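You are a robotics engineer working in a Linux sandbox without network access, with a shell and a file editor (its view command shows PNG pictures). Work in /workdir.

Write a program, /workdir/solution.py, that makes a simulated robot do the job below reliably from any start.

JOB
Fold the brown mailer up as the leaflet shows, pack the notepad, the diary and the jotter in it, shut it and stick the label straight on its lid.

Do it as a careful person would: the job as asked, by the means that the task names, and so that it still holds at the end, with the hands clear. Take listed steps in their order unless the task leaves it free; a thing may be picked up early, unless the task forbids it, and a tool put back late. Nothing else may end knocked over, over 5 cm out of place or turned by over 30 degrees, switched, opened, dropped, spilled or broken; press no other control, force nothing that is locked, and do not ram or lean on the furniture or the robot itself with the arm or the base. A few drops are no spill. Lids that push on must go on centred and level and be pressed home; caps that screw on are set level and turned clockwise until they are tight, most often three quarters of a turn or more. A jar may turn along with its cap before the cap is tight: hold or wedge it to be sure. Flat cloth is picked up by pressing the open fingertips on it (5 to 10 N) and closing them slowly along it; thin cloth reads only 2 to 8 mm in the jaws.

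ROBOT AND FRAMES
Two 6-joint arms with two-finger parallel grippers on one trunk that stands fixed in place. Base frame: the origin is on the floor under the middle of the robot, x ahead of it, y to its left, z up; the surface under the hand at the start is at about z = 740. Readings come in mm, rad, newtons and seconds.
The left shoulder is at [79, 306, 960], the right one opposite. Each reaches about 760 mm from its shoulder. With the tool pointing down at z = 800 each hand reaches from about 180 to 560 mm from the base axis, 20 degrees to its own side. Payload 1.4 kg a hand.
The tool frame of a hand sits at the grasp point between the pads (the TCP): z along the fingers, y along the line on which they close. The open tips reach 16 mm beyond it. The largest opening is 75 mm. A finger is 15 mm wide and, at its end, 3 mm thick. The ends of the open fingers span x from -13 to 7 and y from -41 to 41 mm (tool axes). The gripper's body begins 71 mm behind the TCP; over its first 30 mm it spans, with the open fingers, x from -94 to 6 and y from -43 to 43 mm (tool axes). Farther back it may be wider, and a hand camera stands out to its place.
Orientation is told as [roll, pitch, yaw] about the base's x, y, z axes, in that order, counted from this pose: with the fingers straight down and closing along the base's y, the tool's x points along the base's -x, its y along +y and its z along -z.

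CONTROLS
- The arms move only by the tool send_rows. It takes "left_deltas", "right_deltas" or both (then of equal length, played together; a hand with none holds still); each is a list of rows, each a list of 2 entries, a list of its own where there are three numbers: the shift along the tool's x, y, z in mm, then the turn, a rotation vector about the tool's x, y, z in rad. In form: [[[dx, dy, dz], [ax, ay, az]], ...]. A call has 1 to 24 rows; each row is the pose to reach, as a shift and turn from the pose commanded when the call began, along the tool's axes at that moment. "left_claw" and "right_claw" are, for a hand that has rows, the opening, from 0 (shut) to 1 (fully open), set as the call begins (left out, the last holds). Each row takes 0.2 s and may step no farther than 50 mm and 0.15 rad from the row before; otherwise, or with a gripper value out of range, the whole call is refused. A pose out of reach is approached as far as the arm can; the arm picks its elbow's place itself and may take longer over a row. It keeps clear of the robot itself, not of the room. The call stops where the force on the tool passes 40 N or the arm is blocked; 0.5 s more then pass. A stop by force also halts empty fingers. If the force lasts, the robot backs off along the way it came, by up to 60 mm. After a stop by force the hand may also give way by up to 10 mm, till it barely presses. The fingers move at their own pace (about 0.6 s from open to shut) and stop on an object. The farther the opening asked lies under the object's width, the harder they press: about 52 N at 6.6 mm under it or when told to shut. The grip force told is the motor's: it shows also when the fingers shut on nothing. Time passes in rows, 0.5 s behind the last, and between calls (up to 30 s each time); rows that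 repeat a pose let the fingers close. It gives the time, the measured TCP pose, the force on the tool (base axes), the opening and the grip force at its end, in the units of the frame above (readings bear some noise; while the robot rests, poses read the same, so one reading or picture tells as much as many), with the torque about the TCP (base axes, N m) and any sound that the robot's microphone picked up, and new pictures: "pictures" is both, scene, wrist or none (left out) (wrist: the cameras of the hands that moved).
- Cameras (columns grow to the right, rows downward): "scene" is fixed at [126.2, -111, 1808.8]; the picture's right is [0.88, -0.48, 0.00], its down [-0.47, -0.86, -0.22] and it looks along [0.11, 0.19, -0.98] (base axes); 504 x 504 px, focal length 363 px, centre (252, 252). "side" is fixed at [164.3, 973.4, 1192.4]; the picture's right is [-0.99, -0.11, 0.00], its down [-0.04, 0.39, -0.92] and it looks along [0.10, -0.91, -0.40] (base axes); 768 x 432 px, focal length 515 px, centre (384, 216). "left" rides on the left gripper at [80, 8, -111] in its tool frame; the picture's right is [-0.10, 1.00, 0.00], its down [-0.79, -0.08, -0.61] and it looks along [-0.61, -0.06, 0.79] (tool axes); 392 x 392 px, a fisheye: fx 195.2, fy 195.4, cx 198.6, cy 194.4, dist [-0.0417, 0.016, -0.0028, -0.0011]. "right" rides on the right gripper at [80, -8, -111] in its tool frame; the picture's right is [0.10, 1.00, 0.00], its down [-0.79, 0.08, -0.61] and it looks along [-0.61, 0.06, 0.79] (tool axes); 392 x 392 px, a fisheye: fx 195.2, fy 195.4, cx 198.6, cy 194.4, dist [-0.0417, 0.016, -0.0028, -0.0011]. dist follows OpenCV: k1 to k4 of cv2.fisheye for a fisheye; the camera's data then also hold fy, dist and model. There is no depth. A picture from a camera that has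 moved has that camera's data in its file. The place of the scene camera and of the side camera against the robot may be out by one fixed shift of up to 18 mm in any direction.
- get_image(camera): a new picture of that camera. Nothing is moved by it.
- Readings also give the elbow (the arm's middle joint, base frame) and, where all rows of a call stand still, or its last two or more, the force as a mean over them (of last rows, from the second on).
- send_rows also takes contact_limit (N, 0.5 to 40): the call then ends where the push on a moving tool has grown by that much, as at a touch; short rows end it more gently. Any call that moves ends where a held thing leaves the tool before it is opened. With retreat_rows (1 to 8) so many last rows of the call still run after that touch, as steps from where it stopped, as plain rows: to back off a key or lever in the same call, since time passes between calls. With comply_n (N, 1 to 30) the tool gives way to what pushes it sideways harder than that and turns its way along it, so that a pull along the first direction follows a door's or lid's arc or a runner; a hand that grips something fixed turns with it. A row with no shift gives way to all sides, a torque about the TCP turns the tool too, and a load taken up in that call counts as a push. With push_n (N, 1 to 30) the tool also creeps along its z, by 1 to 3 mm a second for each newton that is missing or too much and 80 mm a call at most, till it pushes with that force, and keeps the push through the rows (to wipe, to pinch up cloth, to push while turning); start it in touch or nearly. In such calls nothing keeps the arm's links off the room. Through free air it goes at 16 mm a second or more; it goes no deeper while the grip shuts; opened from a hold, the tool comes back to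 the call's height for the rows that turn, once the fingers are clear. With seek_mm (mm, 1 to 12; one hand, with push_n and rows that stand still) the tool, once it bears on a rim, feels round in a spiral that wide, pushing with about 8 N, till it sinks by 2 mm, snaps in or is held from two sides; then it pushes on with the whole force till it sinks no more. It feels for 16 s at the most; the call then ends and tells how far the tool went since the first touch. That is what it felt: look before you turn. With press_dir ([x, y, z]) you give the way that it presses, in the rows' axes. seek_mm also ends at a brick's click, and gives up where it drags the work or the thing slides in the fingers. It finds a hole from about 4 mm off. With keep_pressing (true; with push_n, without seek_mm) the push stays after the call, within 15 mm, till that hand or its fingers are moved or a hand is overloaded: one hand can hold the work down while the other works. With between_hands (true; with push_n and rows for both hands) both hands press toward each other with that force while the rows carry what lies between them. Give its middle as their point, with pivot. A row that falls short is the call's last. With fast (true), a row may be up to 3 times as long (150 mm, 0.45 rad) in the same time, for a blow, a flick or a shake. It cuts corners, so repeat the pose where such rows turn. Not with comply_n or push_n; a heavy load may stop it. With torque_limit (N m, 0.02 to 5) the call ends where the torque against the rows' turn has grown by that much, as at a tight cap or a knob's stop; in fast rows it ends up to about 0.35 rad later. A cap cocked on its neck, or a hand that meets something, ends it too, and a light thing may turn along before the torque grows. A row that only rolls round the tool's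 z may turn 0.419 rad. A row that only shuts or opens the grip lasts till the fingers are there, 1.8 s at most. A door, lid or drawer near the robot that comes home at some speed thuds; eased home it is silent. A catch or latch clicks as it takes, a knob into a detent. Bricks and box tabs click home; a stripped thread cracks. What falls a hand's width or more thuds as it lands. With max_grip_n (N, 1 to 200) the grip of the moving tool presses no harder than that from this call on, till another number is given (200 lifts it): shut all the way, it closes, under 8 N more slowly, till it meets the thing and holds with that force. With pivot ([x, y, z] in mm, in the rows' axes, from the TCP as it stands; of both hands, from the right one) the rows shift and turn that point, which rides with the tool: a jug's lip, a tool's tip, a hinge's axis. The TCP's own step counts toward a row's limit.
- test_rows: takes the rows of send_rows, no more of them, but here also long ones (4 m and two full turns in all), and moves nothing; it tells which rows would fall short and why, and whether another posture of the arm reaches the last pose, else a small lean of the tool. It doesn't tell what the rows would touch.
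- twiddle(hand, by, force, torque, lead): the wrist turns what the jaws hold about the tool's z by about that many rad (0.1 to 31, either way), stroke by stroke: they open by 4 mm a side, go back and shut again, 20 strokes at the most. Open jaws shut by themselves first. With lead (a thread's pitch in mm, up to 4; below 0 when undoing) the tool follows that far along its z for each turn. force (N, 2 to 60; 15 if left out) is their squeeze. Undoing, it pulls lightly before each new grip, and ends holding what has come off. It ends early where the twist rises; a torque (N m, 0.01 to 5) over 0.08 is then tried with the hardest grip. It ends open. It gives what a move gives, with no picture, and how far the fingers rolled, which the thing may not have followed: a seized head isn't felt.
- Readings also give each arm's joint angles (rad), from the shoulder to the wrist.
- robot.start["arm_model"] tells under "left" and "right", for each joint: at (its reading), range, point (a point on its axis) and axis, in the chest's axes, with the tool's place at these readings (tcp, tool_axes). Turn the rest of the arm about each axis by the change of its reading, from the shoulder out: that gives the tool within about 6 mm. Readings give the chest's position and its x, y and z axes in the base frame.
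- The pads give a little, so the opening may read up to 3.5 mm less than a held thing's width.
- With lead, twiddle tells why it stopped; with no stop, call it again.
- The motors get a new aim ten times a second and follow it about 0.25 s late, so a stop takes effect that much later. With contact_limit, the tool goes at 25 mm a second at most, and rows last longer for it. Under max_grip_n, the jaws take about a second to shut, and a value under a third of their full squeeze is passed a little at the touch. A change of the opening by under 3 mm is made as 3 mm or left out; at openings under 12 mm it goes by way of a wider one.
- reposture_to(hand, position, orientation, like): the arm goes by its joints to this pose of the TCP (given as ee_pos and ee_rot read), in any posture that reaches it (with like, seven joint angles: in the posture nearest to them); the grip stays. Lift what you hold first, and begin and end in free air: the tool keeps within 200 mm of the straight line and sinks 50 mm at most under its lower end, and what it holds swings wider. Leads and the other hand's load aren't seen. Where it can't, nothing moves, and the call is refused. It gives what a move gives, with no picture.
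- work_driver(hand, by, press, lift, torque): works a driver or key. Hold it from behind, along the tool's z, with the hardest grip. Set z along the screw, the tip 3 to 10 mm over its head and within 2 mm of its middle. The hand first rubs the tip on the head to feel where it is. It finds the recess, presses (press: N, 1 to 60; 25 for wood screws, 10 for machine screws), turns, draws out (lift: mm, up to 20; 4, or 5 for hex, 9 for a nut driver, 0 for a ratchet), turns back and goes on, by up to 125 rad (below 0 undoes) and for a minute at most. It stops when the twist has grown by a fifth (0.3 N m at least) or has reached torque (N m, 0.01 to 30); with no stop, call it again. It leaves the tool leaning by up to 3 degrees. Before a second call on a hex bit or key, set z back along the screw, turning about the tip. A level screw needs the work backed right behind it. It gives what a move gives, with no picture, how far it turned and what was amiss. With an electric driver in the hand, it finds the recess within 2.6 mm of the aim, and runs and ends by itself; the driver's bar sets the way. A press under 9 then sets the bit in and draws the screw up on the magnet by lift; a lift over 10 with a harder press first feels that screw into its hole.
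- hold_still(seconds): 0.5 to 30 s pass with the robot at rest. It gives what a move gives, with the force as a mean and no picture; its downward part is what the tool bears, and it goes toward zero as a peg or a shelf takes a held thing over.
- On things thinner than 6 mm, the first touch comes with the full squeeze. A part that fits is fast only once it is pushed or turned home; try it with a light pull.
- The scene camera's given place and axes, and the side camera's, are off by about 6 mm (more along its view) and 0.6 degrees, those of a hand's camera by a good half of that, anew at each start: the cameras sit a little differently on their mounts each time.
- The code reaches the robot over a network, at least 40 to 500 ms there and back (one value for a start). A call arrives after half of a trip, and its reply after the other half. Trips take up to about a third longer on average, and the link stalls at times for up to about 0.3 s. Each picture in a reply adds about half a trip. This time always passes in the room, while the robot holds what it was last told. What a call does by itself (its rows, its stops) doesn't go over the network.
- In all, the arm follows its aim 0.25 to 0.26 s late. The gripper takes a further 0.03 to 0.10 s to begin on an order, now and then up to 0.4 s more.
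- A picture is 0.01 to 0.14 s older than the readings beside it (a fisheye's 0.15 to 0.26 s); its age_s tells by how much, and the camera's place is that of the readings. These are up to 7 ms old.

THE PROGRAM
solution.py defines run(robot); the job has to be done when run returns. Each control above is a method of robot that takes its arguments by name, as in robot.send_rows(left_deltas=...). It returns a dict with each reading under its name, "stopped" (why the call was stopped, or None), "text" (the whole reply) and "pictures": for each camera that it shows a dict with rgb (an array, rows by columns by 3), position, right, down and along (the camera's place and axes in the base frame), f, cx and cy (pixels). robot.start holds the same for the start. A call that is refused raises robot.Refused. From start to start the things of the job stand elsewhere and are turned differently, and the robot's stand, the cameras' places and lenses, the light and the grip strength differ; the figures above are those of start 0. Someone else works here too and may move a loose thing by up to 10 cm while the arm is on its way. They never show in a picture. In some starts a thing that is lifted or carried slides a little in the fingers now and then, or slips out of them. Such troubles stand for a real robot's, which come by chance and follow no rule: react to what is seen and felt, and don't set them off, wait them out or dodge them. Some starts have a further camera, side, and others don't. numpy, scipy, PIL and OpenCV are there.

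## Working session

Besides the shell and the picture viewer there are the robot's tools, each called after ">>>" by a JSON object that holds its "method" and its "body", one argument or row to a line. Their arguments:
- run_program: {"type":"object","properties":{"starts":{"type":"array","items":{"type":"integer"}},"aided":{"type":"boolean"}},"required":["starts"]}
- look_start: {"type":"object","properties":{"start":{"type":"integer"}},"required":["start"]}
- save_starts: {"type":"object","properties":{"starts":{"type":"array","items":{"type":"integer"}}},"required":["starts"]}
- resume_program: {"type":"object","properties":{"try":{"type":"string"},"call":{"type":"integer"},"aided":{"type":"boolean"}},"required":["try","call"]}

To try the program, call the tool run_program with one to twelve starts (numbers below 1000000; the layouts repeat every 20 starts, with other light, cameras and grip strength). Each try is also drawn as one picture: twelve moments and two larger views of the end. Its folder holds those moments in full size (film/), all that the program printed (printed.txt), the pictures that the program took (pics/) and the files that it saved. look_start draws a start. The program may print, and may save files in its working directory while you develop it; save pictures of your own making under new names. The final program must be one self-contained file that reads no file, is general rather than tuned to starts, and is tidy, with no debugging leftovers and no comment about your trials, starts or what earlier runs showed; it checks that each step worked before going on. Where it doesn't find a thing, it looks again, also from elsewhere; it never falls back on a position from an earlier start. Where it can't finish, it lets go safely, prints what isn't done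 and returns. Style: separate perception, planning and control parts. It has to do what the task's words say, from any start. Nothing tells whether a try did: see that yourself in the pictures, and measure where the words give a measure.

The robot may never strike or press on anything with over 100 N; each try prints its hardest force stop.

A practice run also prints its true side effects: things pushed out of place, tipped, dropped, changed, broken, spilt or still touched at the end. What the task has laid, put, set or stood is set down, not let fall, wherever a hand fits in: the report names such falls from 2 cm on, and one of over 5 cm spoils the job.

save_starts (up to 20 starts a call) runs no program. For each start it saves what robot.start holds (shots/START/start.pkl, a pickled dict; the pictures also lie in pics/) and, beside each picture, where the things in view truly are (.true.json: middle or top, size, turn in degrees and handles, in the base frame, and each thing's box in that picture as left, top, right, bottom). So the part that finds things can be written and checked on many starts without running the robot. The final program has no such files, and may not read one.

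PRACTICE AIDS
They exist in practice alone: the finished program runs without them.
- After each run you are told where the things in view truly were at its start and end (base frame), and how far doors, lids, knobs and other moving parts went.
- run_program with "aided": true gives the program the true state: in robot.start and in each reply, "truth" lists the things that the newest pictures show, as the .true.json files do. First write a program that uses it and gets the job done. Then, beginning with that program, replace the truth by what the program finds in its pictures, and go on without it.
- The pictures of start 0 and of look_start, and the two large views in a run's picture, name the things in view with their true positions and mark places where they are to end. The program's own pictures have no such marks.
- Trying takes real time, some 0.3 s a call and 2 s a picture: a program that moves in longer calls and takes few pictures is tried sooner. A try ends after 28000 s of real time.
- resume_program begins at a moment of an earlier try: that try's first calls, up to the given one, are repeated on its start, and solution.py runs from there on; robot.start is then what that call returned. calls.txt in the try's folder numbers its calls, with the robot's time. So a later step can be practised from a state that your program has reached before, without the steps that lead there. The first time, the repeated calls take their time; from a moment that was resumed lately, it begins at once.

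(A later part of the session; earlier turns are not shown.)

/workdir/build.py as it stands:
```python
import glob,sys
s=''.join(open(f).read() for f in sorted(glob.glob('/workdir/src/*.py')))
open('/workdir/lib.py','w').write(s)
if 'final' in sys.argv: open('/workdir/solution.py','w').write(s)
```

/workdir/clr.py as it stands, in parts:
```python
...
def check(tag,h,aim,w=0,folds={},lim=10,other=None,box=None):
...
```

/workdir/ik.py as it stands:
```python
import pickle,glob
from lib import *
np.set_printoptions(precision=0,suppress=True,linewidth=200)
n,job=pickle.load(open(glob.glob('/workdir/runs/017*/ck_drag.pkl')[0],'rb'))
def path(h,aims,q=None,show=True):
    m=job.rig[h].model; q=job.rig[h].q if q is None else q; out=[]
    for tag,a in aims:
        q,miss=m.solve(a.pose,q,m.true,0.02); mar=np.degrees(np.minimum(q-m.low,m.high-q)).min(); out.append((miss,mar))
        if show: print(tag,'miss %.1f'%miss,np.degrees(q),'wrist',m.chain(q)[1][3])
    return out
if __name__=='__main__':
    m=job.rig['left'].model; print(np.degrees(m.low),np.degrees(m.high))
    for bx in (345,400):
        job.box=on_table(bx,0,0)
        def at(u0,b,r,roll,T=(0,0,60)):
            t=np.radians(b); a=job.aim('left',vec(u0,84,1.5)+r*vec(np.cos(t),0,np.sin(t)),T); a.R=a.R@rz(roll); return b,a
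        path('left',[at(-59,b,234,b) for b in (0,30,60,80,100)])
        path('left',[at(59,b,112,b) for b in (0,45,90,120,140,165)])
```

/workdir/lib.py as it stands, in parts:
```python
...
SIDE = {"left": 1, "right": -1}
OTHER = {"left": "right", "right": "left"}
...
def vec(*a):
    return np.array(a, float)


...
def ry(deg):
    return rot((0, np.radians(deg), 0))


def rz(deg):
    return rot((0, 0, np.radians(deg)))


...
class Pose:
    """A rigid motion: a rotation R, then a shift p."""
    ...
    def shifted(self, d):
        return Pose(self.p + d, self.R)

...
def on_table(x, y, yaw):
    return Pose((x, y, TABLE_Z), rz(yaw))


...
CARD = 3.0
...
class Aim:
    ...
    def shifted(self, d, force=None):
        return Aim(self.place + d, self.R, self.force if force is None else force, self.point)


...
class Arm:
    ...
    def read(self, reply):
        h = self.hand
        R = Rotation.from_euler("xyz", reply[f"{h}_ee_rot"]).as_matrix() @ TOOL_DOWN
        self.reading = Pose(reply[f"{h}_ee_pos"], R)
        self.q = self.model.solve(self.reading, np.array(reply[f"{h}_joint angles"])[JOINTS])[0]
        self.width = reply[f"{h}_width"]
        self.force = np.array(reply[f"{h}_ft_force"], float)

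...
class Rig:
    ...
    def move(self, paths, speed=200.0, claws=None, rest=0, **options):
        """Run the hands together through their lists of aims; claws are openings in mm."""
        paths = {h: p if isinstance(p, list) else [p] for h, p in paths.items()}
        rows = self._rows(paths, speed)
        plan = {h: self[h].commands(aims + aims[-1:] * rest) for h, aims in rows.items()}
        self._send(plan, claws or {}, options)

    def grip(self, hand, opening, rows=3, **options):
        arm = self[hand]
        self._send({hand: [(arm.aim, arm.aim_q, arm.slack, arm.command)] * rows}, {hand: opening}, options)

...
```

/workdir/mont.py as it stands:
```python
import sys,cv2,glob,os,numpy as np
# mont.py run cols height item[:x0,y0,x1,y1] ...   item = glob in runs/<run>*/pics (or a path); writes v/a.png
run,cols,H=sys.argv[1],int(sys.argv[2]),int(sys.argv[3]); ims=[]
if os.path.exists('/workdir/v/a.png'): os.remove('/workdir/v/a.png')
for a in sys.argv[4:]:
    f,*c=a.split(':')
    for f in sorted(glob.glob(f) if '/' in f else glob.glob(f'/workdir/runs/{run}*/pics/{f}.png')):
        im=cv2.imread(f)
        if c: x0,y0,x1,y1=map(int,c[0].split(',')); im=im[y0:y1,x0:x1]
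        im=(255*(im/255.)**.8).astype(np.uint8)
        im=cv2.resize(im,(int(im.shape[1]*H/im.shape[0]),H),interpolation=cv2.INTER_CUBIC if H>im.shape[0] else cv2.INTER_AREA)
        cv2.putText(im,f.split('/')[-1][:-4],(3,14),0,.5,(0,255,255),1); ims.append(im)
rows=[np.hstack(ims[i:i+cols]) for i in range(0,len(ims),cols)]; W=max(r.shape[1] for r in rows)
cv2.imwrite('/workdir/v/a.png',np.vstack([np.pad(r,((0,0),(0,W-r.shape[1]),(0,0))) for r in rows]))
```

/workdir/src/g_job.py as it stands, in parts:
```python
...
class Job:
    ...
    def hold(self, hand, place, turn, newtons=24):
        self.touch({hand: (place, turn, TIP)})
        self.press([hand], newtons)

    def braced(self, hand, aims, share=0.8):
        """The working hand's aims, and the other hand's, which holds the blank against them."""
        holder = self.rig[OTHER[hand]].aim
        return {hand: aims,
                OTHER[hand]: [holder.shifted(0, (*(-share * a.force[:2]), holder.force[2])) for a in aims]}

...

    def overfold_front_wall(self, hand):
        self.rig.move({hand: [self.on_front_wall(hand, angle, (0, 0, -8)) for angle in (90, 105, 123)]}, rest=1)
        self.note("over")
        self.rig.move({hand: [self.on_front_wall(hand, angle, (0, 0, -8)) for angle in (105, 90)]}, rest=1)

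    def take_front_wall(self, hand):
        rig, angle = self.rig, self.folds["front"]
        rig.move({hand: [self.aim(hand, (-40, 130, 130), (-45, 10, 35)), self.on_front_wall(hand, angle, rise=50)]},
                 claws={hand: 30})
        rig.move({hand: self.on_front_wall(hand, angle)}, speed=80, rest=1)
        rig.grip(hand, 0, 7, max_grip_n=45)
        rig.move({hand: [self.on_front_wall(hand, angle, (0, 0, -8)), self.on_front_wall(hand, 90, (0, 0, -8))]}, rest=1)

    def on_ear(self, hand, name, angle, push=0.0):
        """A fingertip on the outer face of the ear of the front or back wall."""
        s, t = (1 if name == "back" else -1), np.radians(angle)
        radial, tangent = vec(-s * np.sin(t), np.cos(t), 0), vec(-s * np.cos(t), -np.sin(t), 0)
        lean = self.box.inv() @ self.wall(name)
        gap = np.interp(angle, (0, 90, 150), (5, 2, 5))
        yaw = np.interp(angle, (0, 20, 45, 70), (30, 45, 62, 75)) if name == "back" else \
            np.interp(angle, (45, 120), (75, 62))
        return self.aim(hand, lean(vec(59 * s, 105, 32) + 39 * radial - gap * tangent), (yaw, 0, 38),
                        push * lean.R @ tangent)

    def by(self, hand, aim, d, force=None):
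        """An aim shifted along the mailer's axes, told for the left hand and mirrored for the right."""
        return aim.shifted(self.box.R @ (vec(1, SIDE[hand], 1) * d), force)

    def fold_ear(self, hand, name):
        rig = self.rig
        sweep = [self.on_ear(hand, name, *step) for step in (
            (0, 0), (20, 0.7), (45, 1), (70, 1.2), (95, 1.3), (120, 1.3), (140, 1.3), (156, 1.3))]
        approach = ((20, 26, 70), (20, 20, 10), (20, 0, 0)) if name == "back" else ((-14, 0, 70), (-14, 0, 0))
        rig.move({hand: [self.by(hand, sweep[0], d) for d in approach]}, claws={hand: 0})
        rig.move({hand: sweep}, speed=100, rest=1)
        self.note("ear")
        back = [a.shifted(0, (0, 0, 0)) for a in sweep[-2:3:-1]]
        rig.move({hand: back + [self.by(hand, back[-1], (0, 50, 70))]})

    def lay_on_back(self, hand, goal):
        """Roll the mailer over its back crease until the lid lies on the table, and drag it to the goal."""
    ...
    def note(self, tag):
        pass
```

>>> {"method": "resume_program", "body": {
  "try": "runs/063_start15",
  "call": 128,
  "aided": true
}}

```text
start 15: the program ran to its end; ended at 240 s after 22 calls; force stops 0; side effects: order box front is still touched; order box left inner is still touched; picture: runs/064_start15/film.png
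truly, at the start (base frame, mm): brown mailer middle [322.0, -11.0, 741.0], turned -82.0 degrees; notepad middle [342.0, 322.0, 748.0], turned -13.0 degrees; brown mailer inside top [326.0, -10.0, 743.0], turned -82.0 degrees; diary middle [472.0, 390.0, 748.0], turned 6.0 degrees; jotter middle [472.0, 270.0, 748.0], turned -127.0 degrees; label middle [506.0, -268.0, 815.0], turned -88.0 degrees; brown mailer front wall middle [235.0, -23.0, 741.0], turned to 0.0 degrees (shut 90.0, open 0.0); brown mailer left inner wall middle [295.0, 189.0, 741.0], turned to 0.0 degrees (shut 90.0, open 0.0); brown mailer right front ear middle [254.0, -153.0, 741.0], turned to -0.0 degrees (shut 90.0, open 0.0); brown mailer right outer wall middle [341.0, -147.0, 741.0], turned to 0.0 degrees (shut 90.0, open 0.0); brown mailer left wall top middle [299.0, 157.0, 741.0], turned to 0.0 degrees (shut 90.0, open 0.0); brown mailer left back ear middle [390.0, 131.0, 741.0], turned to 0.0 degrees (shut 90.0, open 0.0); brown mailer left front ear middle [219.0, 107.0, 741.0], turned to -0.0 degrees (shut 90.0, open 0.0); brown mailer back wall middle [410.0, 1.0, 741.0], turned to -0.0 degrees (shut 90.0, open 0.0); brown mailer left outer wall middle [304.0, 125.0, 741.0], turned to 0.0 degrees (shut 90.0, open 0.0); brown mailer right wall top middle [345.0, -179.0, 741.0], turned to 0.0 degrees (shut 90.0, open 0.0)
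truly, at the end (base frame, mm): brown mailer middle [388.0, 2.0, 741.0], turned -93.0 degrees; notepad middle [342.0, 322.0, 748.0], turned -13.0 degrees; brown mailer inside top [392.0, 2.0, 743.0], turned -93.0 degrees; diary middle [472.0, 390.0, 748.0], turned 6.0 degrees; jotter middle [473.0, 271.0, 748.0], turned -127.0 degrees; label middle [506.0, -268.0, 815.0], turned -88.0 degrees; brown mailer left inner wall middle [392.0, 85.0, 789.0], turned to 95.9 degrees (shut 90.0, open 0.0); brown mailer left wall top middle [393.0, 110.0, 803.0], turned to 29.8 degrees (shut 90.0, open 0.0); brown mailer left front ear middle [360.0, 109.0, 770.0], turned to 89.4 degrees (shut 90.0, open 0.0); brown mailer front wall middle [328.0, 5.0, 770.0], turned to 89.1 degrees (shut 90.0, open 0.0); brown mailer left outer wall middle [393.0, 111.0, 771.0], turned to 88.5 degrees (shut 90.0, open 0.0); brown mailer left back ear middle [436.0, 105.0, 776.0], turned to 88.9 degrees (shut 90.0, open 0.0); brown mailer right front ear middle [322.0, -126.0, 769.0], turned to 0.9 degrees (shut 90.0, open 0.0); brown mailer right outer wall middle [381.0, -135.0, 742.0], turned to 0.1 degrees (shut 90.0, open 0.0); brown mailer left lid wing middle [477.0, 115.0, 855.0], turned to 14.3 degrees (shut 90.0, open 0.0); brown mailer back wall middle [456.0, -1.0, 769.0], turned to 71.2 degrees (shut 90.0, open 0.0)
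truly, parts that move: brown mailer front wall turns from 90 (shut) to 0 (open) degrees: 0 at the start, 0 to 89.1 on the way, 89.1 at the end; brown mailer left inner wall turns from 90 (shut) to 0 (open) degrees: 0 at the start, -0.1 to 95.9 on the way, 95.9 at the end; brown mailer right front ear turns from 90 (shut) to 0 (open) degrees: -0 at the start, -0 to 1 on the way, 0.9 at the end; brown mailer right outer wall turns from 90 (shut) to 0 (open) degrees: 0 at the start, 0 to 0.1 on the way, 0.1 at the end; brown mailer left wall top turns from 90 (shut) to 0 (open) degrees: 0 at the start, 0 to 57.7 on the way, 29.8 at the end; brown mailer left back ear turns from 90 (shut) to 0 (open) degrees: 0 at the start, -1 to 140.7 on the way, 88.9 at the end; brown mailer left front ear turns from 90 (shut) to 0 (open) degrees: -0 at the start, -0 to 166.9 on the way, 89.4 at the end; brown mailer back wall turns from 90 (shut) to 0 (open) degrees: -0 at the start, -0 to 79.2 on the way, 71.2 at the end
```

```bash
cd /workdir && cat runs/064*/log.txt; python3 mont.py 064 3 330 'p*_roll_side:200,130,560,400'
```

```text
resumed at 128 off 1.2
  TRUE[132] loc [384.5   9.2   0.6] ypr [-0.7  0.   0. ] back=79 front=89 Lbe=73 Lw=14 Rfe=1 | ~Lfe=88 lid=9 Rbe=-1
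CK nudged 132
 [138]  l [-13.  106.9  93.6] e[-3.  -8.9  3.3] r2 F[ 2.6  1.3 -0.9] w0 | r [-53.  -40.7  34.5] e[ 6.  -6.5 -2. ] r2 F[-1.9 -5.9 24.1] w3
  TRUE[140] loc [387.6   2.    0.5] ypr [-2.9 -0.1  0. ] back=71 front=89 Lbe=88 Lfe=89 Li=5 Lo=85 Lt=6 Lw=14 Rfe=1 | ~lid=8 Rbe=-1
CK up 140
 [141] roll l [-18.3  81.8  87.2] e[ -8.3 -12.7  -0.6] r3 F[-3.3  4.5  1.7] w0 | r [-55.  -33.9  35.7] e[ 6.2 -4.6 -0.9] r2 F[-2.9 -8.6 24.7] w3
  TRUE[142] roll [387.7   1.9   0.5] ypr [-2.9 -0.1  0. ] back=71 front=89 Lbe=95 Lfe=90 Li=12 Lo=90 Lt=38 Lw=14 Rfe=1 | ~lid=8 Rbe=-1
 [143] roll l [-18.3  73.4  73.7] e[ -8.3 -10.   -4.9] r2 F[-2.6  5.2  3.5] w0 | r [-54.7 -34.3  35.5] e[ 6.5 -4.9 -1.1] r2 F[-2.7 -7.7 22.8] w3
  TRUE[144] roll [387.7   1.9   0.5] ypr [-2.9 -0.1  0. ] back=71 front=89 Lbe=100 Lfe=90 Li=17 Lo=90 Lt=58 Lw=14 Rfe=1 | ~lid=8 Rbe=-1
 [145] roll l [-17.4  74.8  57.9] e[-7.4 -2.6 -7.6] r2 F[-3.2  3.7  6. ] w0 | r [-54.9 -35.4  34.5] e[ 6.3 -6.1 -2. ] r2 F[-2.3 -5.4 24.7] w3
  TRUE[146] roll [387.7   2.    0.5] ypr [-2.9 -0.1  0. ] back=71 front=89 Lbe=96 Lfe=90 Li=66 Lo=90 Lt=42 Lw=14 Rfe=1 | ~lid=8 Rbe=-1
 [147] roll l [-16.8  79.3  52.8] e[-6.8  1.6 -0.7] r1 F[-0.8  0.7 11.2] w0 | r [-56.7 -38.   31.8] e[ 4.5 -8.7 -4.8] r2 F[-2.5 -1.7 22.7] w3
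  TRUE[148] roll [387.7   2.1   0.5] ypr [-2.9 -0.1  0. ] back=71 front=89 Lbe=94 Lfe=90 Li=86 Lo=90 Lt=33 Lw=14 Rfe=1 | ~lid=8 Rbe=-1
 [149] roll l [-15.4  84.8  50.6] e[-5.4  2.4  6.5] r1 F[-3.6 -1.7 14.4] w0 | r [-56.3 -40.4  29.4] e[  4.9 -11.1  -7.1] r3 F[-1.7 -0.5 22.7] w3
  TRUE[150] roll [387.7   2.1   0.5] ypr [-2.9 -0.1  0. ] back=71 front=89 Lbe=89 Lfe=89 Li=96 Lo=88 Lt=30 Lw=14 Rfe=1 | ~lid=8 Rbe=-1
```

```bash
cd /workdir
python3 - <<'E'
s=open('src/g_job.py').read()
old=s[s.index('    def overfold_front_wall('):s.index('    def take_front_wall(')]
new='''    def overfold_front_wall(self, hand):
        """Press the front wall nearly flat, so that it springs back to upright."""
        rig, holder, held, turn = self.rig, OTHER[hand], (-90, 0, 42), (0, 0, 25)

        def on(angle, moment=0.0, gap=2.0):
            radial, tangent = ry(angle)[:, 0] * -1, ry(angle)[:, 2]
            return self.aim(hand, vec(-59, 20, CARD / 2) + 47 * radial - gap * tangent, turn,
                            moment / 47 * (tangent - 0.3 * radial))

        rig.move({holder: [self.aim(holder, (20, 120, 110), held), self.aim(holder, (25, 55, 50), held)]},
                 claws={holder: 0})
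        self.hold(holder, (25, 55, CARD), held, 22)
        rig.move({hand: rig[hand].aim.shifted(0, (0, 0, 0))}, claws={hand: 40}, rest=3)
        rig.move({hand: [rig[hand].aim.shifted((0, 0, 60)), self.aim(hand, (-125, 40, 90), turn),
                         self.aim(hand, (-120, 20, 42), turn)]}, claws={hand: 0})
        rig.move(self.braced(hand, [on(*step) for step in (
            (60, 0, 20), (75, 200, 14), (90, 400, 12), (110, 450, 9), (130, 500, 5), (145, 750), (157, 1050),
            (164, 1300))]), speed=80, rest=2)
        self.note("flat")
        rig.move(self.braced(hand, [on(*step) for step in ((160, 600), (145, 400, 3), (125, 250, 5), (105, 80, 10),
                                                           (90, 0, 25), (90, 0, 45))]), speed=80)
        self.note("front")

    def on_back_ear(self, hand, wall, ear=90.0, force=(0, 0, 0), rise=0.0, lift=0.0):
        """A pinch on the back wall's ear, from above."""
        frame = self.wall("back", wall) @ Pose((59, 105 * SIDE[hand], 0), rz(SIDE[hand] * (ear - 90)))
        aim = self.aim(hand, vec(-36, 0, 24) + rise * vec(-0.5, 0, 1), (0, 42, 0), force, frame=frame)
        return aim.shifted((0, 0, lift))

    def take_back_ear(self, hand):
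        rig, wall, ear = self.rig, self.folds["back"], self.folds[f"{hand} back ear"]
        rig.move({hand: self.on_back_ear(hand, wall, ear, rise=55)}, claws={hand: 36})
        rig.move({hand: self.on_back_ear(hand, wall, ear)}, speed=80, rest=1)
        self.note("astride")
        rig.grip(hand, 0, 7, max_grip_n=60)
        rig.move(self.braced(hand, [self.on_back_ear(hand, angle, 88, force) for angle, force in (
            (70, (0, 0, -1)), (82, (0, 0, -3)), (92, (0, 0, -5)), (92, (0, 0, -20)))]), speed=80, rest=1)
        self.note("upright")

'''
s=s.replace(old,new)
open('src/g_job.py','w').write(s)
E
python3 build.py
cat > t22.py <<'E'
from clr import *
job.box=on_table(388,9,0); L,R='left','right'
F={'front':92,'left front ear':-43,'right front ear':-43}
o=check('hold',L,job.aim(L,(25,55,3),(-90,0,42)),0,dict(F,back=55))
for wall,ear,rise in ((50,73,55),(50,73,0),(70,88,0),(92,88,0)):
    check(f'{wall} {rise}',R,job.on_back_ear(R,wall,ear,rise=rise),36 if wall==50 else 3,dict(F,back=wall,**{'right back ear':ear}),other=o,lim=14)
E
python3 t22.py
```

```text
hold l  J5:48 f+/floor:8 f-/floor:8
50 55 r  J4:22 
50 0 r  J4:35 f-/Rw:0 plate/Rw:10
70 0 r  J4:63 f+/lid:11 f+/Rbe:0 f+/Rw:11 f-/lid:14 f-/Rbe:0 f-/Rw:10
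92 0 r  J3:44 f+/lid:11 f+/Rbe:0 f+/Rw:11 f-/lid:14 f-/Rbe:0 f-/Rw:10
```

```bash
cd /workdir; wc -l src/*.py harness.py; cat src/a_geometry.py src/b_arm.py
```

```text
  169 src/a_geometry.py
  122 src/b_arm.py
  179 src/c_vision.py
   96 src/d_scene.py
  154 src/e_control.py
  388 src/g_job.py
  100 harness.py
 1208 total
"""Fold a roll-end mailer, pack three books into it, shut it and label it.

Lengths are in mm and angles in degrees unless a name says otherwise.  The
mailer's frame has its origin under the middle of the floor panel, u toward
the lid, v to the left and z up.
"""
import re

import cv2
import numpy as np
from scipy import ndimage
from scipy.optimize import least_squares
from scipy.spatial.transform import Rotation

# =============================================================================
# Geometry
# =============================================================================

TABLE_Z = 740.0
HANDS = ("left", "right")
SIDE = {"left": 1, "right": -1}
OTHER = {"left": "right", "right": "left"}
TOOL_DOWN = np.diag([-1.0, 1.0, -1.0])


def vec(*a):
    return np.array(a, float)


def unit(v):
    return np.asarray(v, float) / np.linalg.norm(v)


def rot(w):
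    """Rotation matrix of a rotation vector (rad)."""
    x, y, z = w
    angle = (x * x + y * y + z * z) ** 0.5
    if angle < 1e-12:
        return np.eye(3)
    k = np.array([[0, -z, y], [z, 0, -x], [-y, x, 0]]) / angle
    return np.eye(3) + np.sin(angle) * k + (1 - np.cos(angle)) * (k @ k)


def rotvec(matrix):
    return Rotation.from_matrix(matrix).as_rotvec()


def rx(deg):
    return rot((np.radians(deg), 0, 0))


def ry(deg):
    return rot((0, np.radians(deg), 0))


def rz(deg):
    return rot((0, 0, np.radians(deg)))


def wrap(deg, period=360.0):
    return (deg + period / 2) % period - period / 2


class Pose:
    """A rigid motion: a rotation R, then a shift p."""

    def __init__(self, p=(0, 0, 0), R=None):
        self.p = np.array(p, float)
        self.R = np.eye(3) if R is None else R

    def __matmul__(self, other):
        return Pose(self.p + self.R @ other.p, self.R @ other.R)

    def __call__(self, points):
        return np.asarray(points, float) @ self.R.T + self.p

    def inv(self):
        return Pose(-self.R.T @ self.p, self.R.T)

    def shifted(self, d):
        return Pose(self.p + d, self.R)

    def toward(self, other, share):
        turn = rotvec(self.R.T @ other.R)
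        return Pose(self.p + share * (other.p - self.p), self.R @ rot(share * turn))

    def gap(self, other):
        """Distance (mm) and angle (rad) to another pose."""
        return np.linalg.norm(other.p - self.p), np.linalg.norm(rotvec(self.R.T @ other.R))

    @property
    def yaw(self):
        return np.degrees(np.arctan2(self.R[1, 0], self.R[0, 0]))


def on_table(x, y, yaw):
    return Pose((x, y, TABLE_Z), rz(yaw))


# ---- The die-cut blank ------------------------------------------------------

CARD = 3.0


def arc(u, v, radius, start, end, n=6):
    return [(u + radius * np.cos(a), v + radius * np.sin(a)) for a in np.radians(np.linspace(start, end, n))]


def both_sides(half):
    return half + [(u, -v) for u, v in reversed(half)]


def die_cut():
    """name -> (parent, a point of its crease, the crease's axis, outline), parents first."""
    panels = {
        "floor": (None, None, None, both_sides([(-59, 108.2), (59, 108.2)])),
        "front": ("floor", (-59, 0), (0, 1),
                  both_sides([(-106.5, 0.01), (-107.8, 5), (-111.5, 8.7), (-116.5, 10), (-116.5, 105), (-59, 105)])),
        "back": ("floor", (59, 0), (0, -1), both_sides([(59, 105), (117, 105)])),
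        "lid": ("back", (117, 0), (0, -1), both_sides([(117, 97.5), (231, 97.5)])),
        "tuck": ("lid", (231, 0), (0, -1), both_sides([(231, 92.5)] + arc(263.5, 72.5, 20, 90, 0))),
    }
    ear = [(61.5, 105), (61.5, 155), (65, 159.5), (100, 159.5), (114, 135), (115, 105)]
    flaps = {
        "front ear": ("front", 105, [(-u, v) for u, v in ear]),
        "back ear": ("back", 105, ear),
        "outer": ("floor", 108.2, [(-59, 108.2), (-59, 166.3), (59, 166.3), (59, 108.2)]),
        "top": ("outer", 166.3, [(-56, 166.3), (-56, 173.2), (56, 173.2), (56, 166.3)]),
        "inner": ("top", 173.2, [(-56, 173.2), (-53, 228.5), (53, 228.5), (56, 173.2)]),
        "wing": ("lid", 97.5, [(119.5, 97.5), (125, 113), (135, 126), (150, 137), (169, 146), (207.5, 146),
                               (225, 97.5)]),
    }
    for hand, s in SIDE.items():
        for name, (parent, v, outline) in flaps.items():
            parent = f"{hand} {parent}" if parent in flaps else parent
            panels[f"{hand} {name}"] = (parent, (0, s * v), (s, 0), [(a, s * b) for a, b in outline])
    return panels


PANELS = die_cut()
CREASES = [name for name in PANELS if name != "floor"]


def panel_poses(folds):
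    """Where each panel's flat coordinates go, in the mailer's frame, at these crease angles."""
    poses = {}
    for name, (parent, point, axis, _) in PANELS.items():
        if parent is None:
            poses[name] = Pose()
            continue
        R = rot(np.radians(folds.get(name, 0.0)) * vec(*axis, 0))
        pivot = vec(*point, CARD / 2)
        poses[name] = poses[parent] @ Pose(pivot - R @ pivot, R)
    return poses


def outline_samples(outline, spacing):
    """Points along a polygon, with the outward normal at each."""
    corners = np.array(outline, float)
    following = np.roll(corners, -1, 0)
    sense = np.sign(np.sum(corners[:, 0] * following[:, 1] - corners[:, 1] * following[:, 0]))
    points, normals = [], []
    for a, b in zip(corners, following):
        length = np.linalg.norm(b - a)
        count = int(round(length / spacing))
        for i in range(count):
            points.append(a + (b - a) * (i + 0.5) / count)
            normals.append(sense * vec(b[1] - a[1], a[0] - b[0]) / length)
    return np.array(points), np.array(normals)


# =============================================================================
# The arm's model
# =============================================================================

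JOINTS = [0, 1, 3, 4, 5, 6]                                  # the third listed joint is a dummy
STIFFNESS = vec(80, 80, 80, 12, 12, 12)                      # N m / rad
FRICTION = np.radians([0.26, 0.75, 0.55, 0.42, 0.44, 0.40])  # how far a moving joint trails its aim
TIP = vec(2, 0, 16)                                          # the shut fingertips in the tool's frame
FULL_OPENING = 75.0


def camera_mount(hand):
    s = SIDE[hand]
    axes = np.column_stack([(-0.097 * s, 0.9953, 0), (-0.7875, -0.0767 * s, -0.6115), (-0.6086, -0.0595 * s, 0.7913)])
    return Pose((80.3, 7.9 * s, -111.3), Rotation.from_matrix(axes).as_matrix())


def nudge(x):
    """A small rigid motion from three shifts and three turns."""
    return Pose(x[:3], rot(np.radians(x[3:6])))


class ArmModel:
    """Kinematics of one arm, as its motors tell it and, after calibration, as it truly is.

    errors: joint offsets (6), camera mount (6), arm base (6), sag under gravity (5).
    """

    ERROR_MEAN = np.r_[np.zeros(16), -0.8, 0, 0.05, 0.04, 0.25, 0.5, 0.4]
    ERROR_SIGMA = np.r_[[1.5] * 6, [3.0] * 3, [0.4] * 3, [4.0] * 3, 1.0, 1.5, 0.5, 0.03, 0.05, 0.15, 0.4, 0.3]

    def __init__(self, start, hand):
        model = start["arm_model"][hand]
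        chest = Pose(start["chest position"], np.array(start["chest axes"], float).T)
        self.at = np.array(model["at"])[JOINTS]
        self.low, self.high = np.array(model["range"])[JOINTS].T
        self.points = chest(np.array(model["point"])[JOINTS])
        self.axes = np.array([unit(a) for a in np.array(model["axis"])[JOINTS]]) @ chest.R.T
        self.home = chest @ Pose(model["tcp"], Rotation.from_matrix(np.array(model["tool_axes"]).T).as_matrix())
        self.mount = camera_mount(hand)
        self.errors = self.ERROR_MEAN.copy()

    def chain(self, q):
        """The tool's pose, and a point on and the direction of each joint's axis."""
        R, shift = np.eye(3), np.zeros(3)
        points, axes = np.empty((6, 3)), np.empty((6, 3))
        for i in range(6):
            points[i], axes[i] = R @ self.points[i] + shift, R @ self.axes[i]
            R = R @ rot(self.axes[i] * (q[i] - self.at[i]))
            shift = points[i] - R @ self.points[i]
        return Pose(shift, R) @ self.home, points, axes

    def told(self, q):
        return self.chain(q)[0]

    def gravity_torque(self, q):
        tool, points, axes = self.chain(q)
        centres = np.array([points[0], (points[1] + points[2]) / 2, (points[2] + points[3]) / 2,
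                            points[4], points[5], tool((-40, 0, -85))])
        weights = np.triu(np.ones((6, 6))) * vec(0, 1.3, 1.0, 0.45, 0.4, 0.7) * 9.81e-3
        lever = weights @ centres - weights.sum(1)[:, None] * points
        return lever[:, 0] * axes[:, 1] - lever[:, 1] * axes[:, 0]

    def true(self, q, errors=None, torque=None):
        e = self.errors if errors is None else errors
        torque = self.gravity_torque(q) if torque is None else torque
        sag = np.r_[0, e[18:22] * torque[1:5], e[22] * np.tanh(torque[5] / 0.05)]
        base = Pose(self.points[0]) @ nudge(e[12:18]) @ Pose(-self.points[0])
        return base @ self.told(q + np.radians(e[:6] + sag))

    def camera(self, q, errors=None, torque=None):
        e = self.errors if errors is None else errors
        return self.true(q, e, torque) @ self.mount @ nudge(e[6:12])

    def solve(self, target, seed, forward=None, margin=0.0):
        """Joint angles that bring the tool to a pose, and what is left over (mm)."""
        q = np.array(seed, float)
        for _ in range(40):
            tool, points, axes = self.chain(q)
            now = forward(q) if forward else tool
            miss = np.r_[target.p - now.p, 200 * rotvec(target.R @ now.R.T)]
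            if np.linalg.norm(miss) < 0.05:
                break
            J = np.hstack([np.cross(axes, tool.p - points), 200 * axes]).T
            step = J.T @ np.linalg.solve(J @ J.T + 25 * np.eye(6), miss)
            q = np.clip(q + step * min(1.0, 0.4 / np.abs(step).max()), self.low + margin, self.high - margin)
        return q, np.linalg.norm(miss)

    def give(self, q, aim):
        """How far the soft joints must be aimed beyond q to exert the aim's force and torque."""
        tool, points, axes = self.chain(q)
        return (np.cross(axes, tool(aim.point) - points) @ aim.force + axes @ aim.torque) * 1e-3 / STIFFNESS


def hand_axes(yaw=0.0, forward=0.0, left=0.0):
    """The tool turned by yaw about the vertical, its fingers then swung forward and to the left."""
    swing = np.radians(vec(left, -forward, 0))
    return rot(swing) @ rz(yaw) @ TOOL_DOWN


class Aim:
    """Where a point of the tool shall be, how the tool is turned, and what force it shall exert there."""

    torque = np.zeros(3)

    def __init__(self, place, R, force=(0, 0, 0), point=TIP, torque=(0, 0, 0)):
        self.place, self.R = np.array(place, float), R
        self.force, self.point, self.torque = (np.array(a, float) for a in (force, point, torque))

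    @property
    def pose(self):
        return Pose(self.place - self.R @ self.point, self.R)

    def toward(self, other, share):
        here = Pose(self.pose(other.point), self.R).toward(Pose(other.place, other.R), share)
        return Aim(here.p, here.R, self.force + share * (other.force - self.force), other.point,
                   self.torque + share * (other.torque - self.torque))

    def shifted(self, d, force=None):
        return Aim(self.place + d, self.R, self.force if force is None else force, self.point)
```

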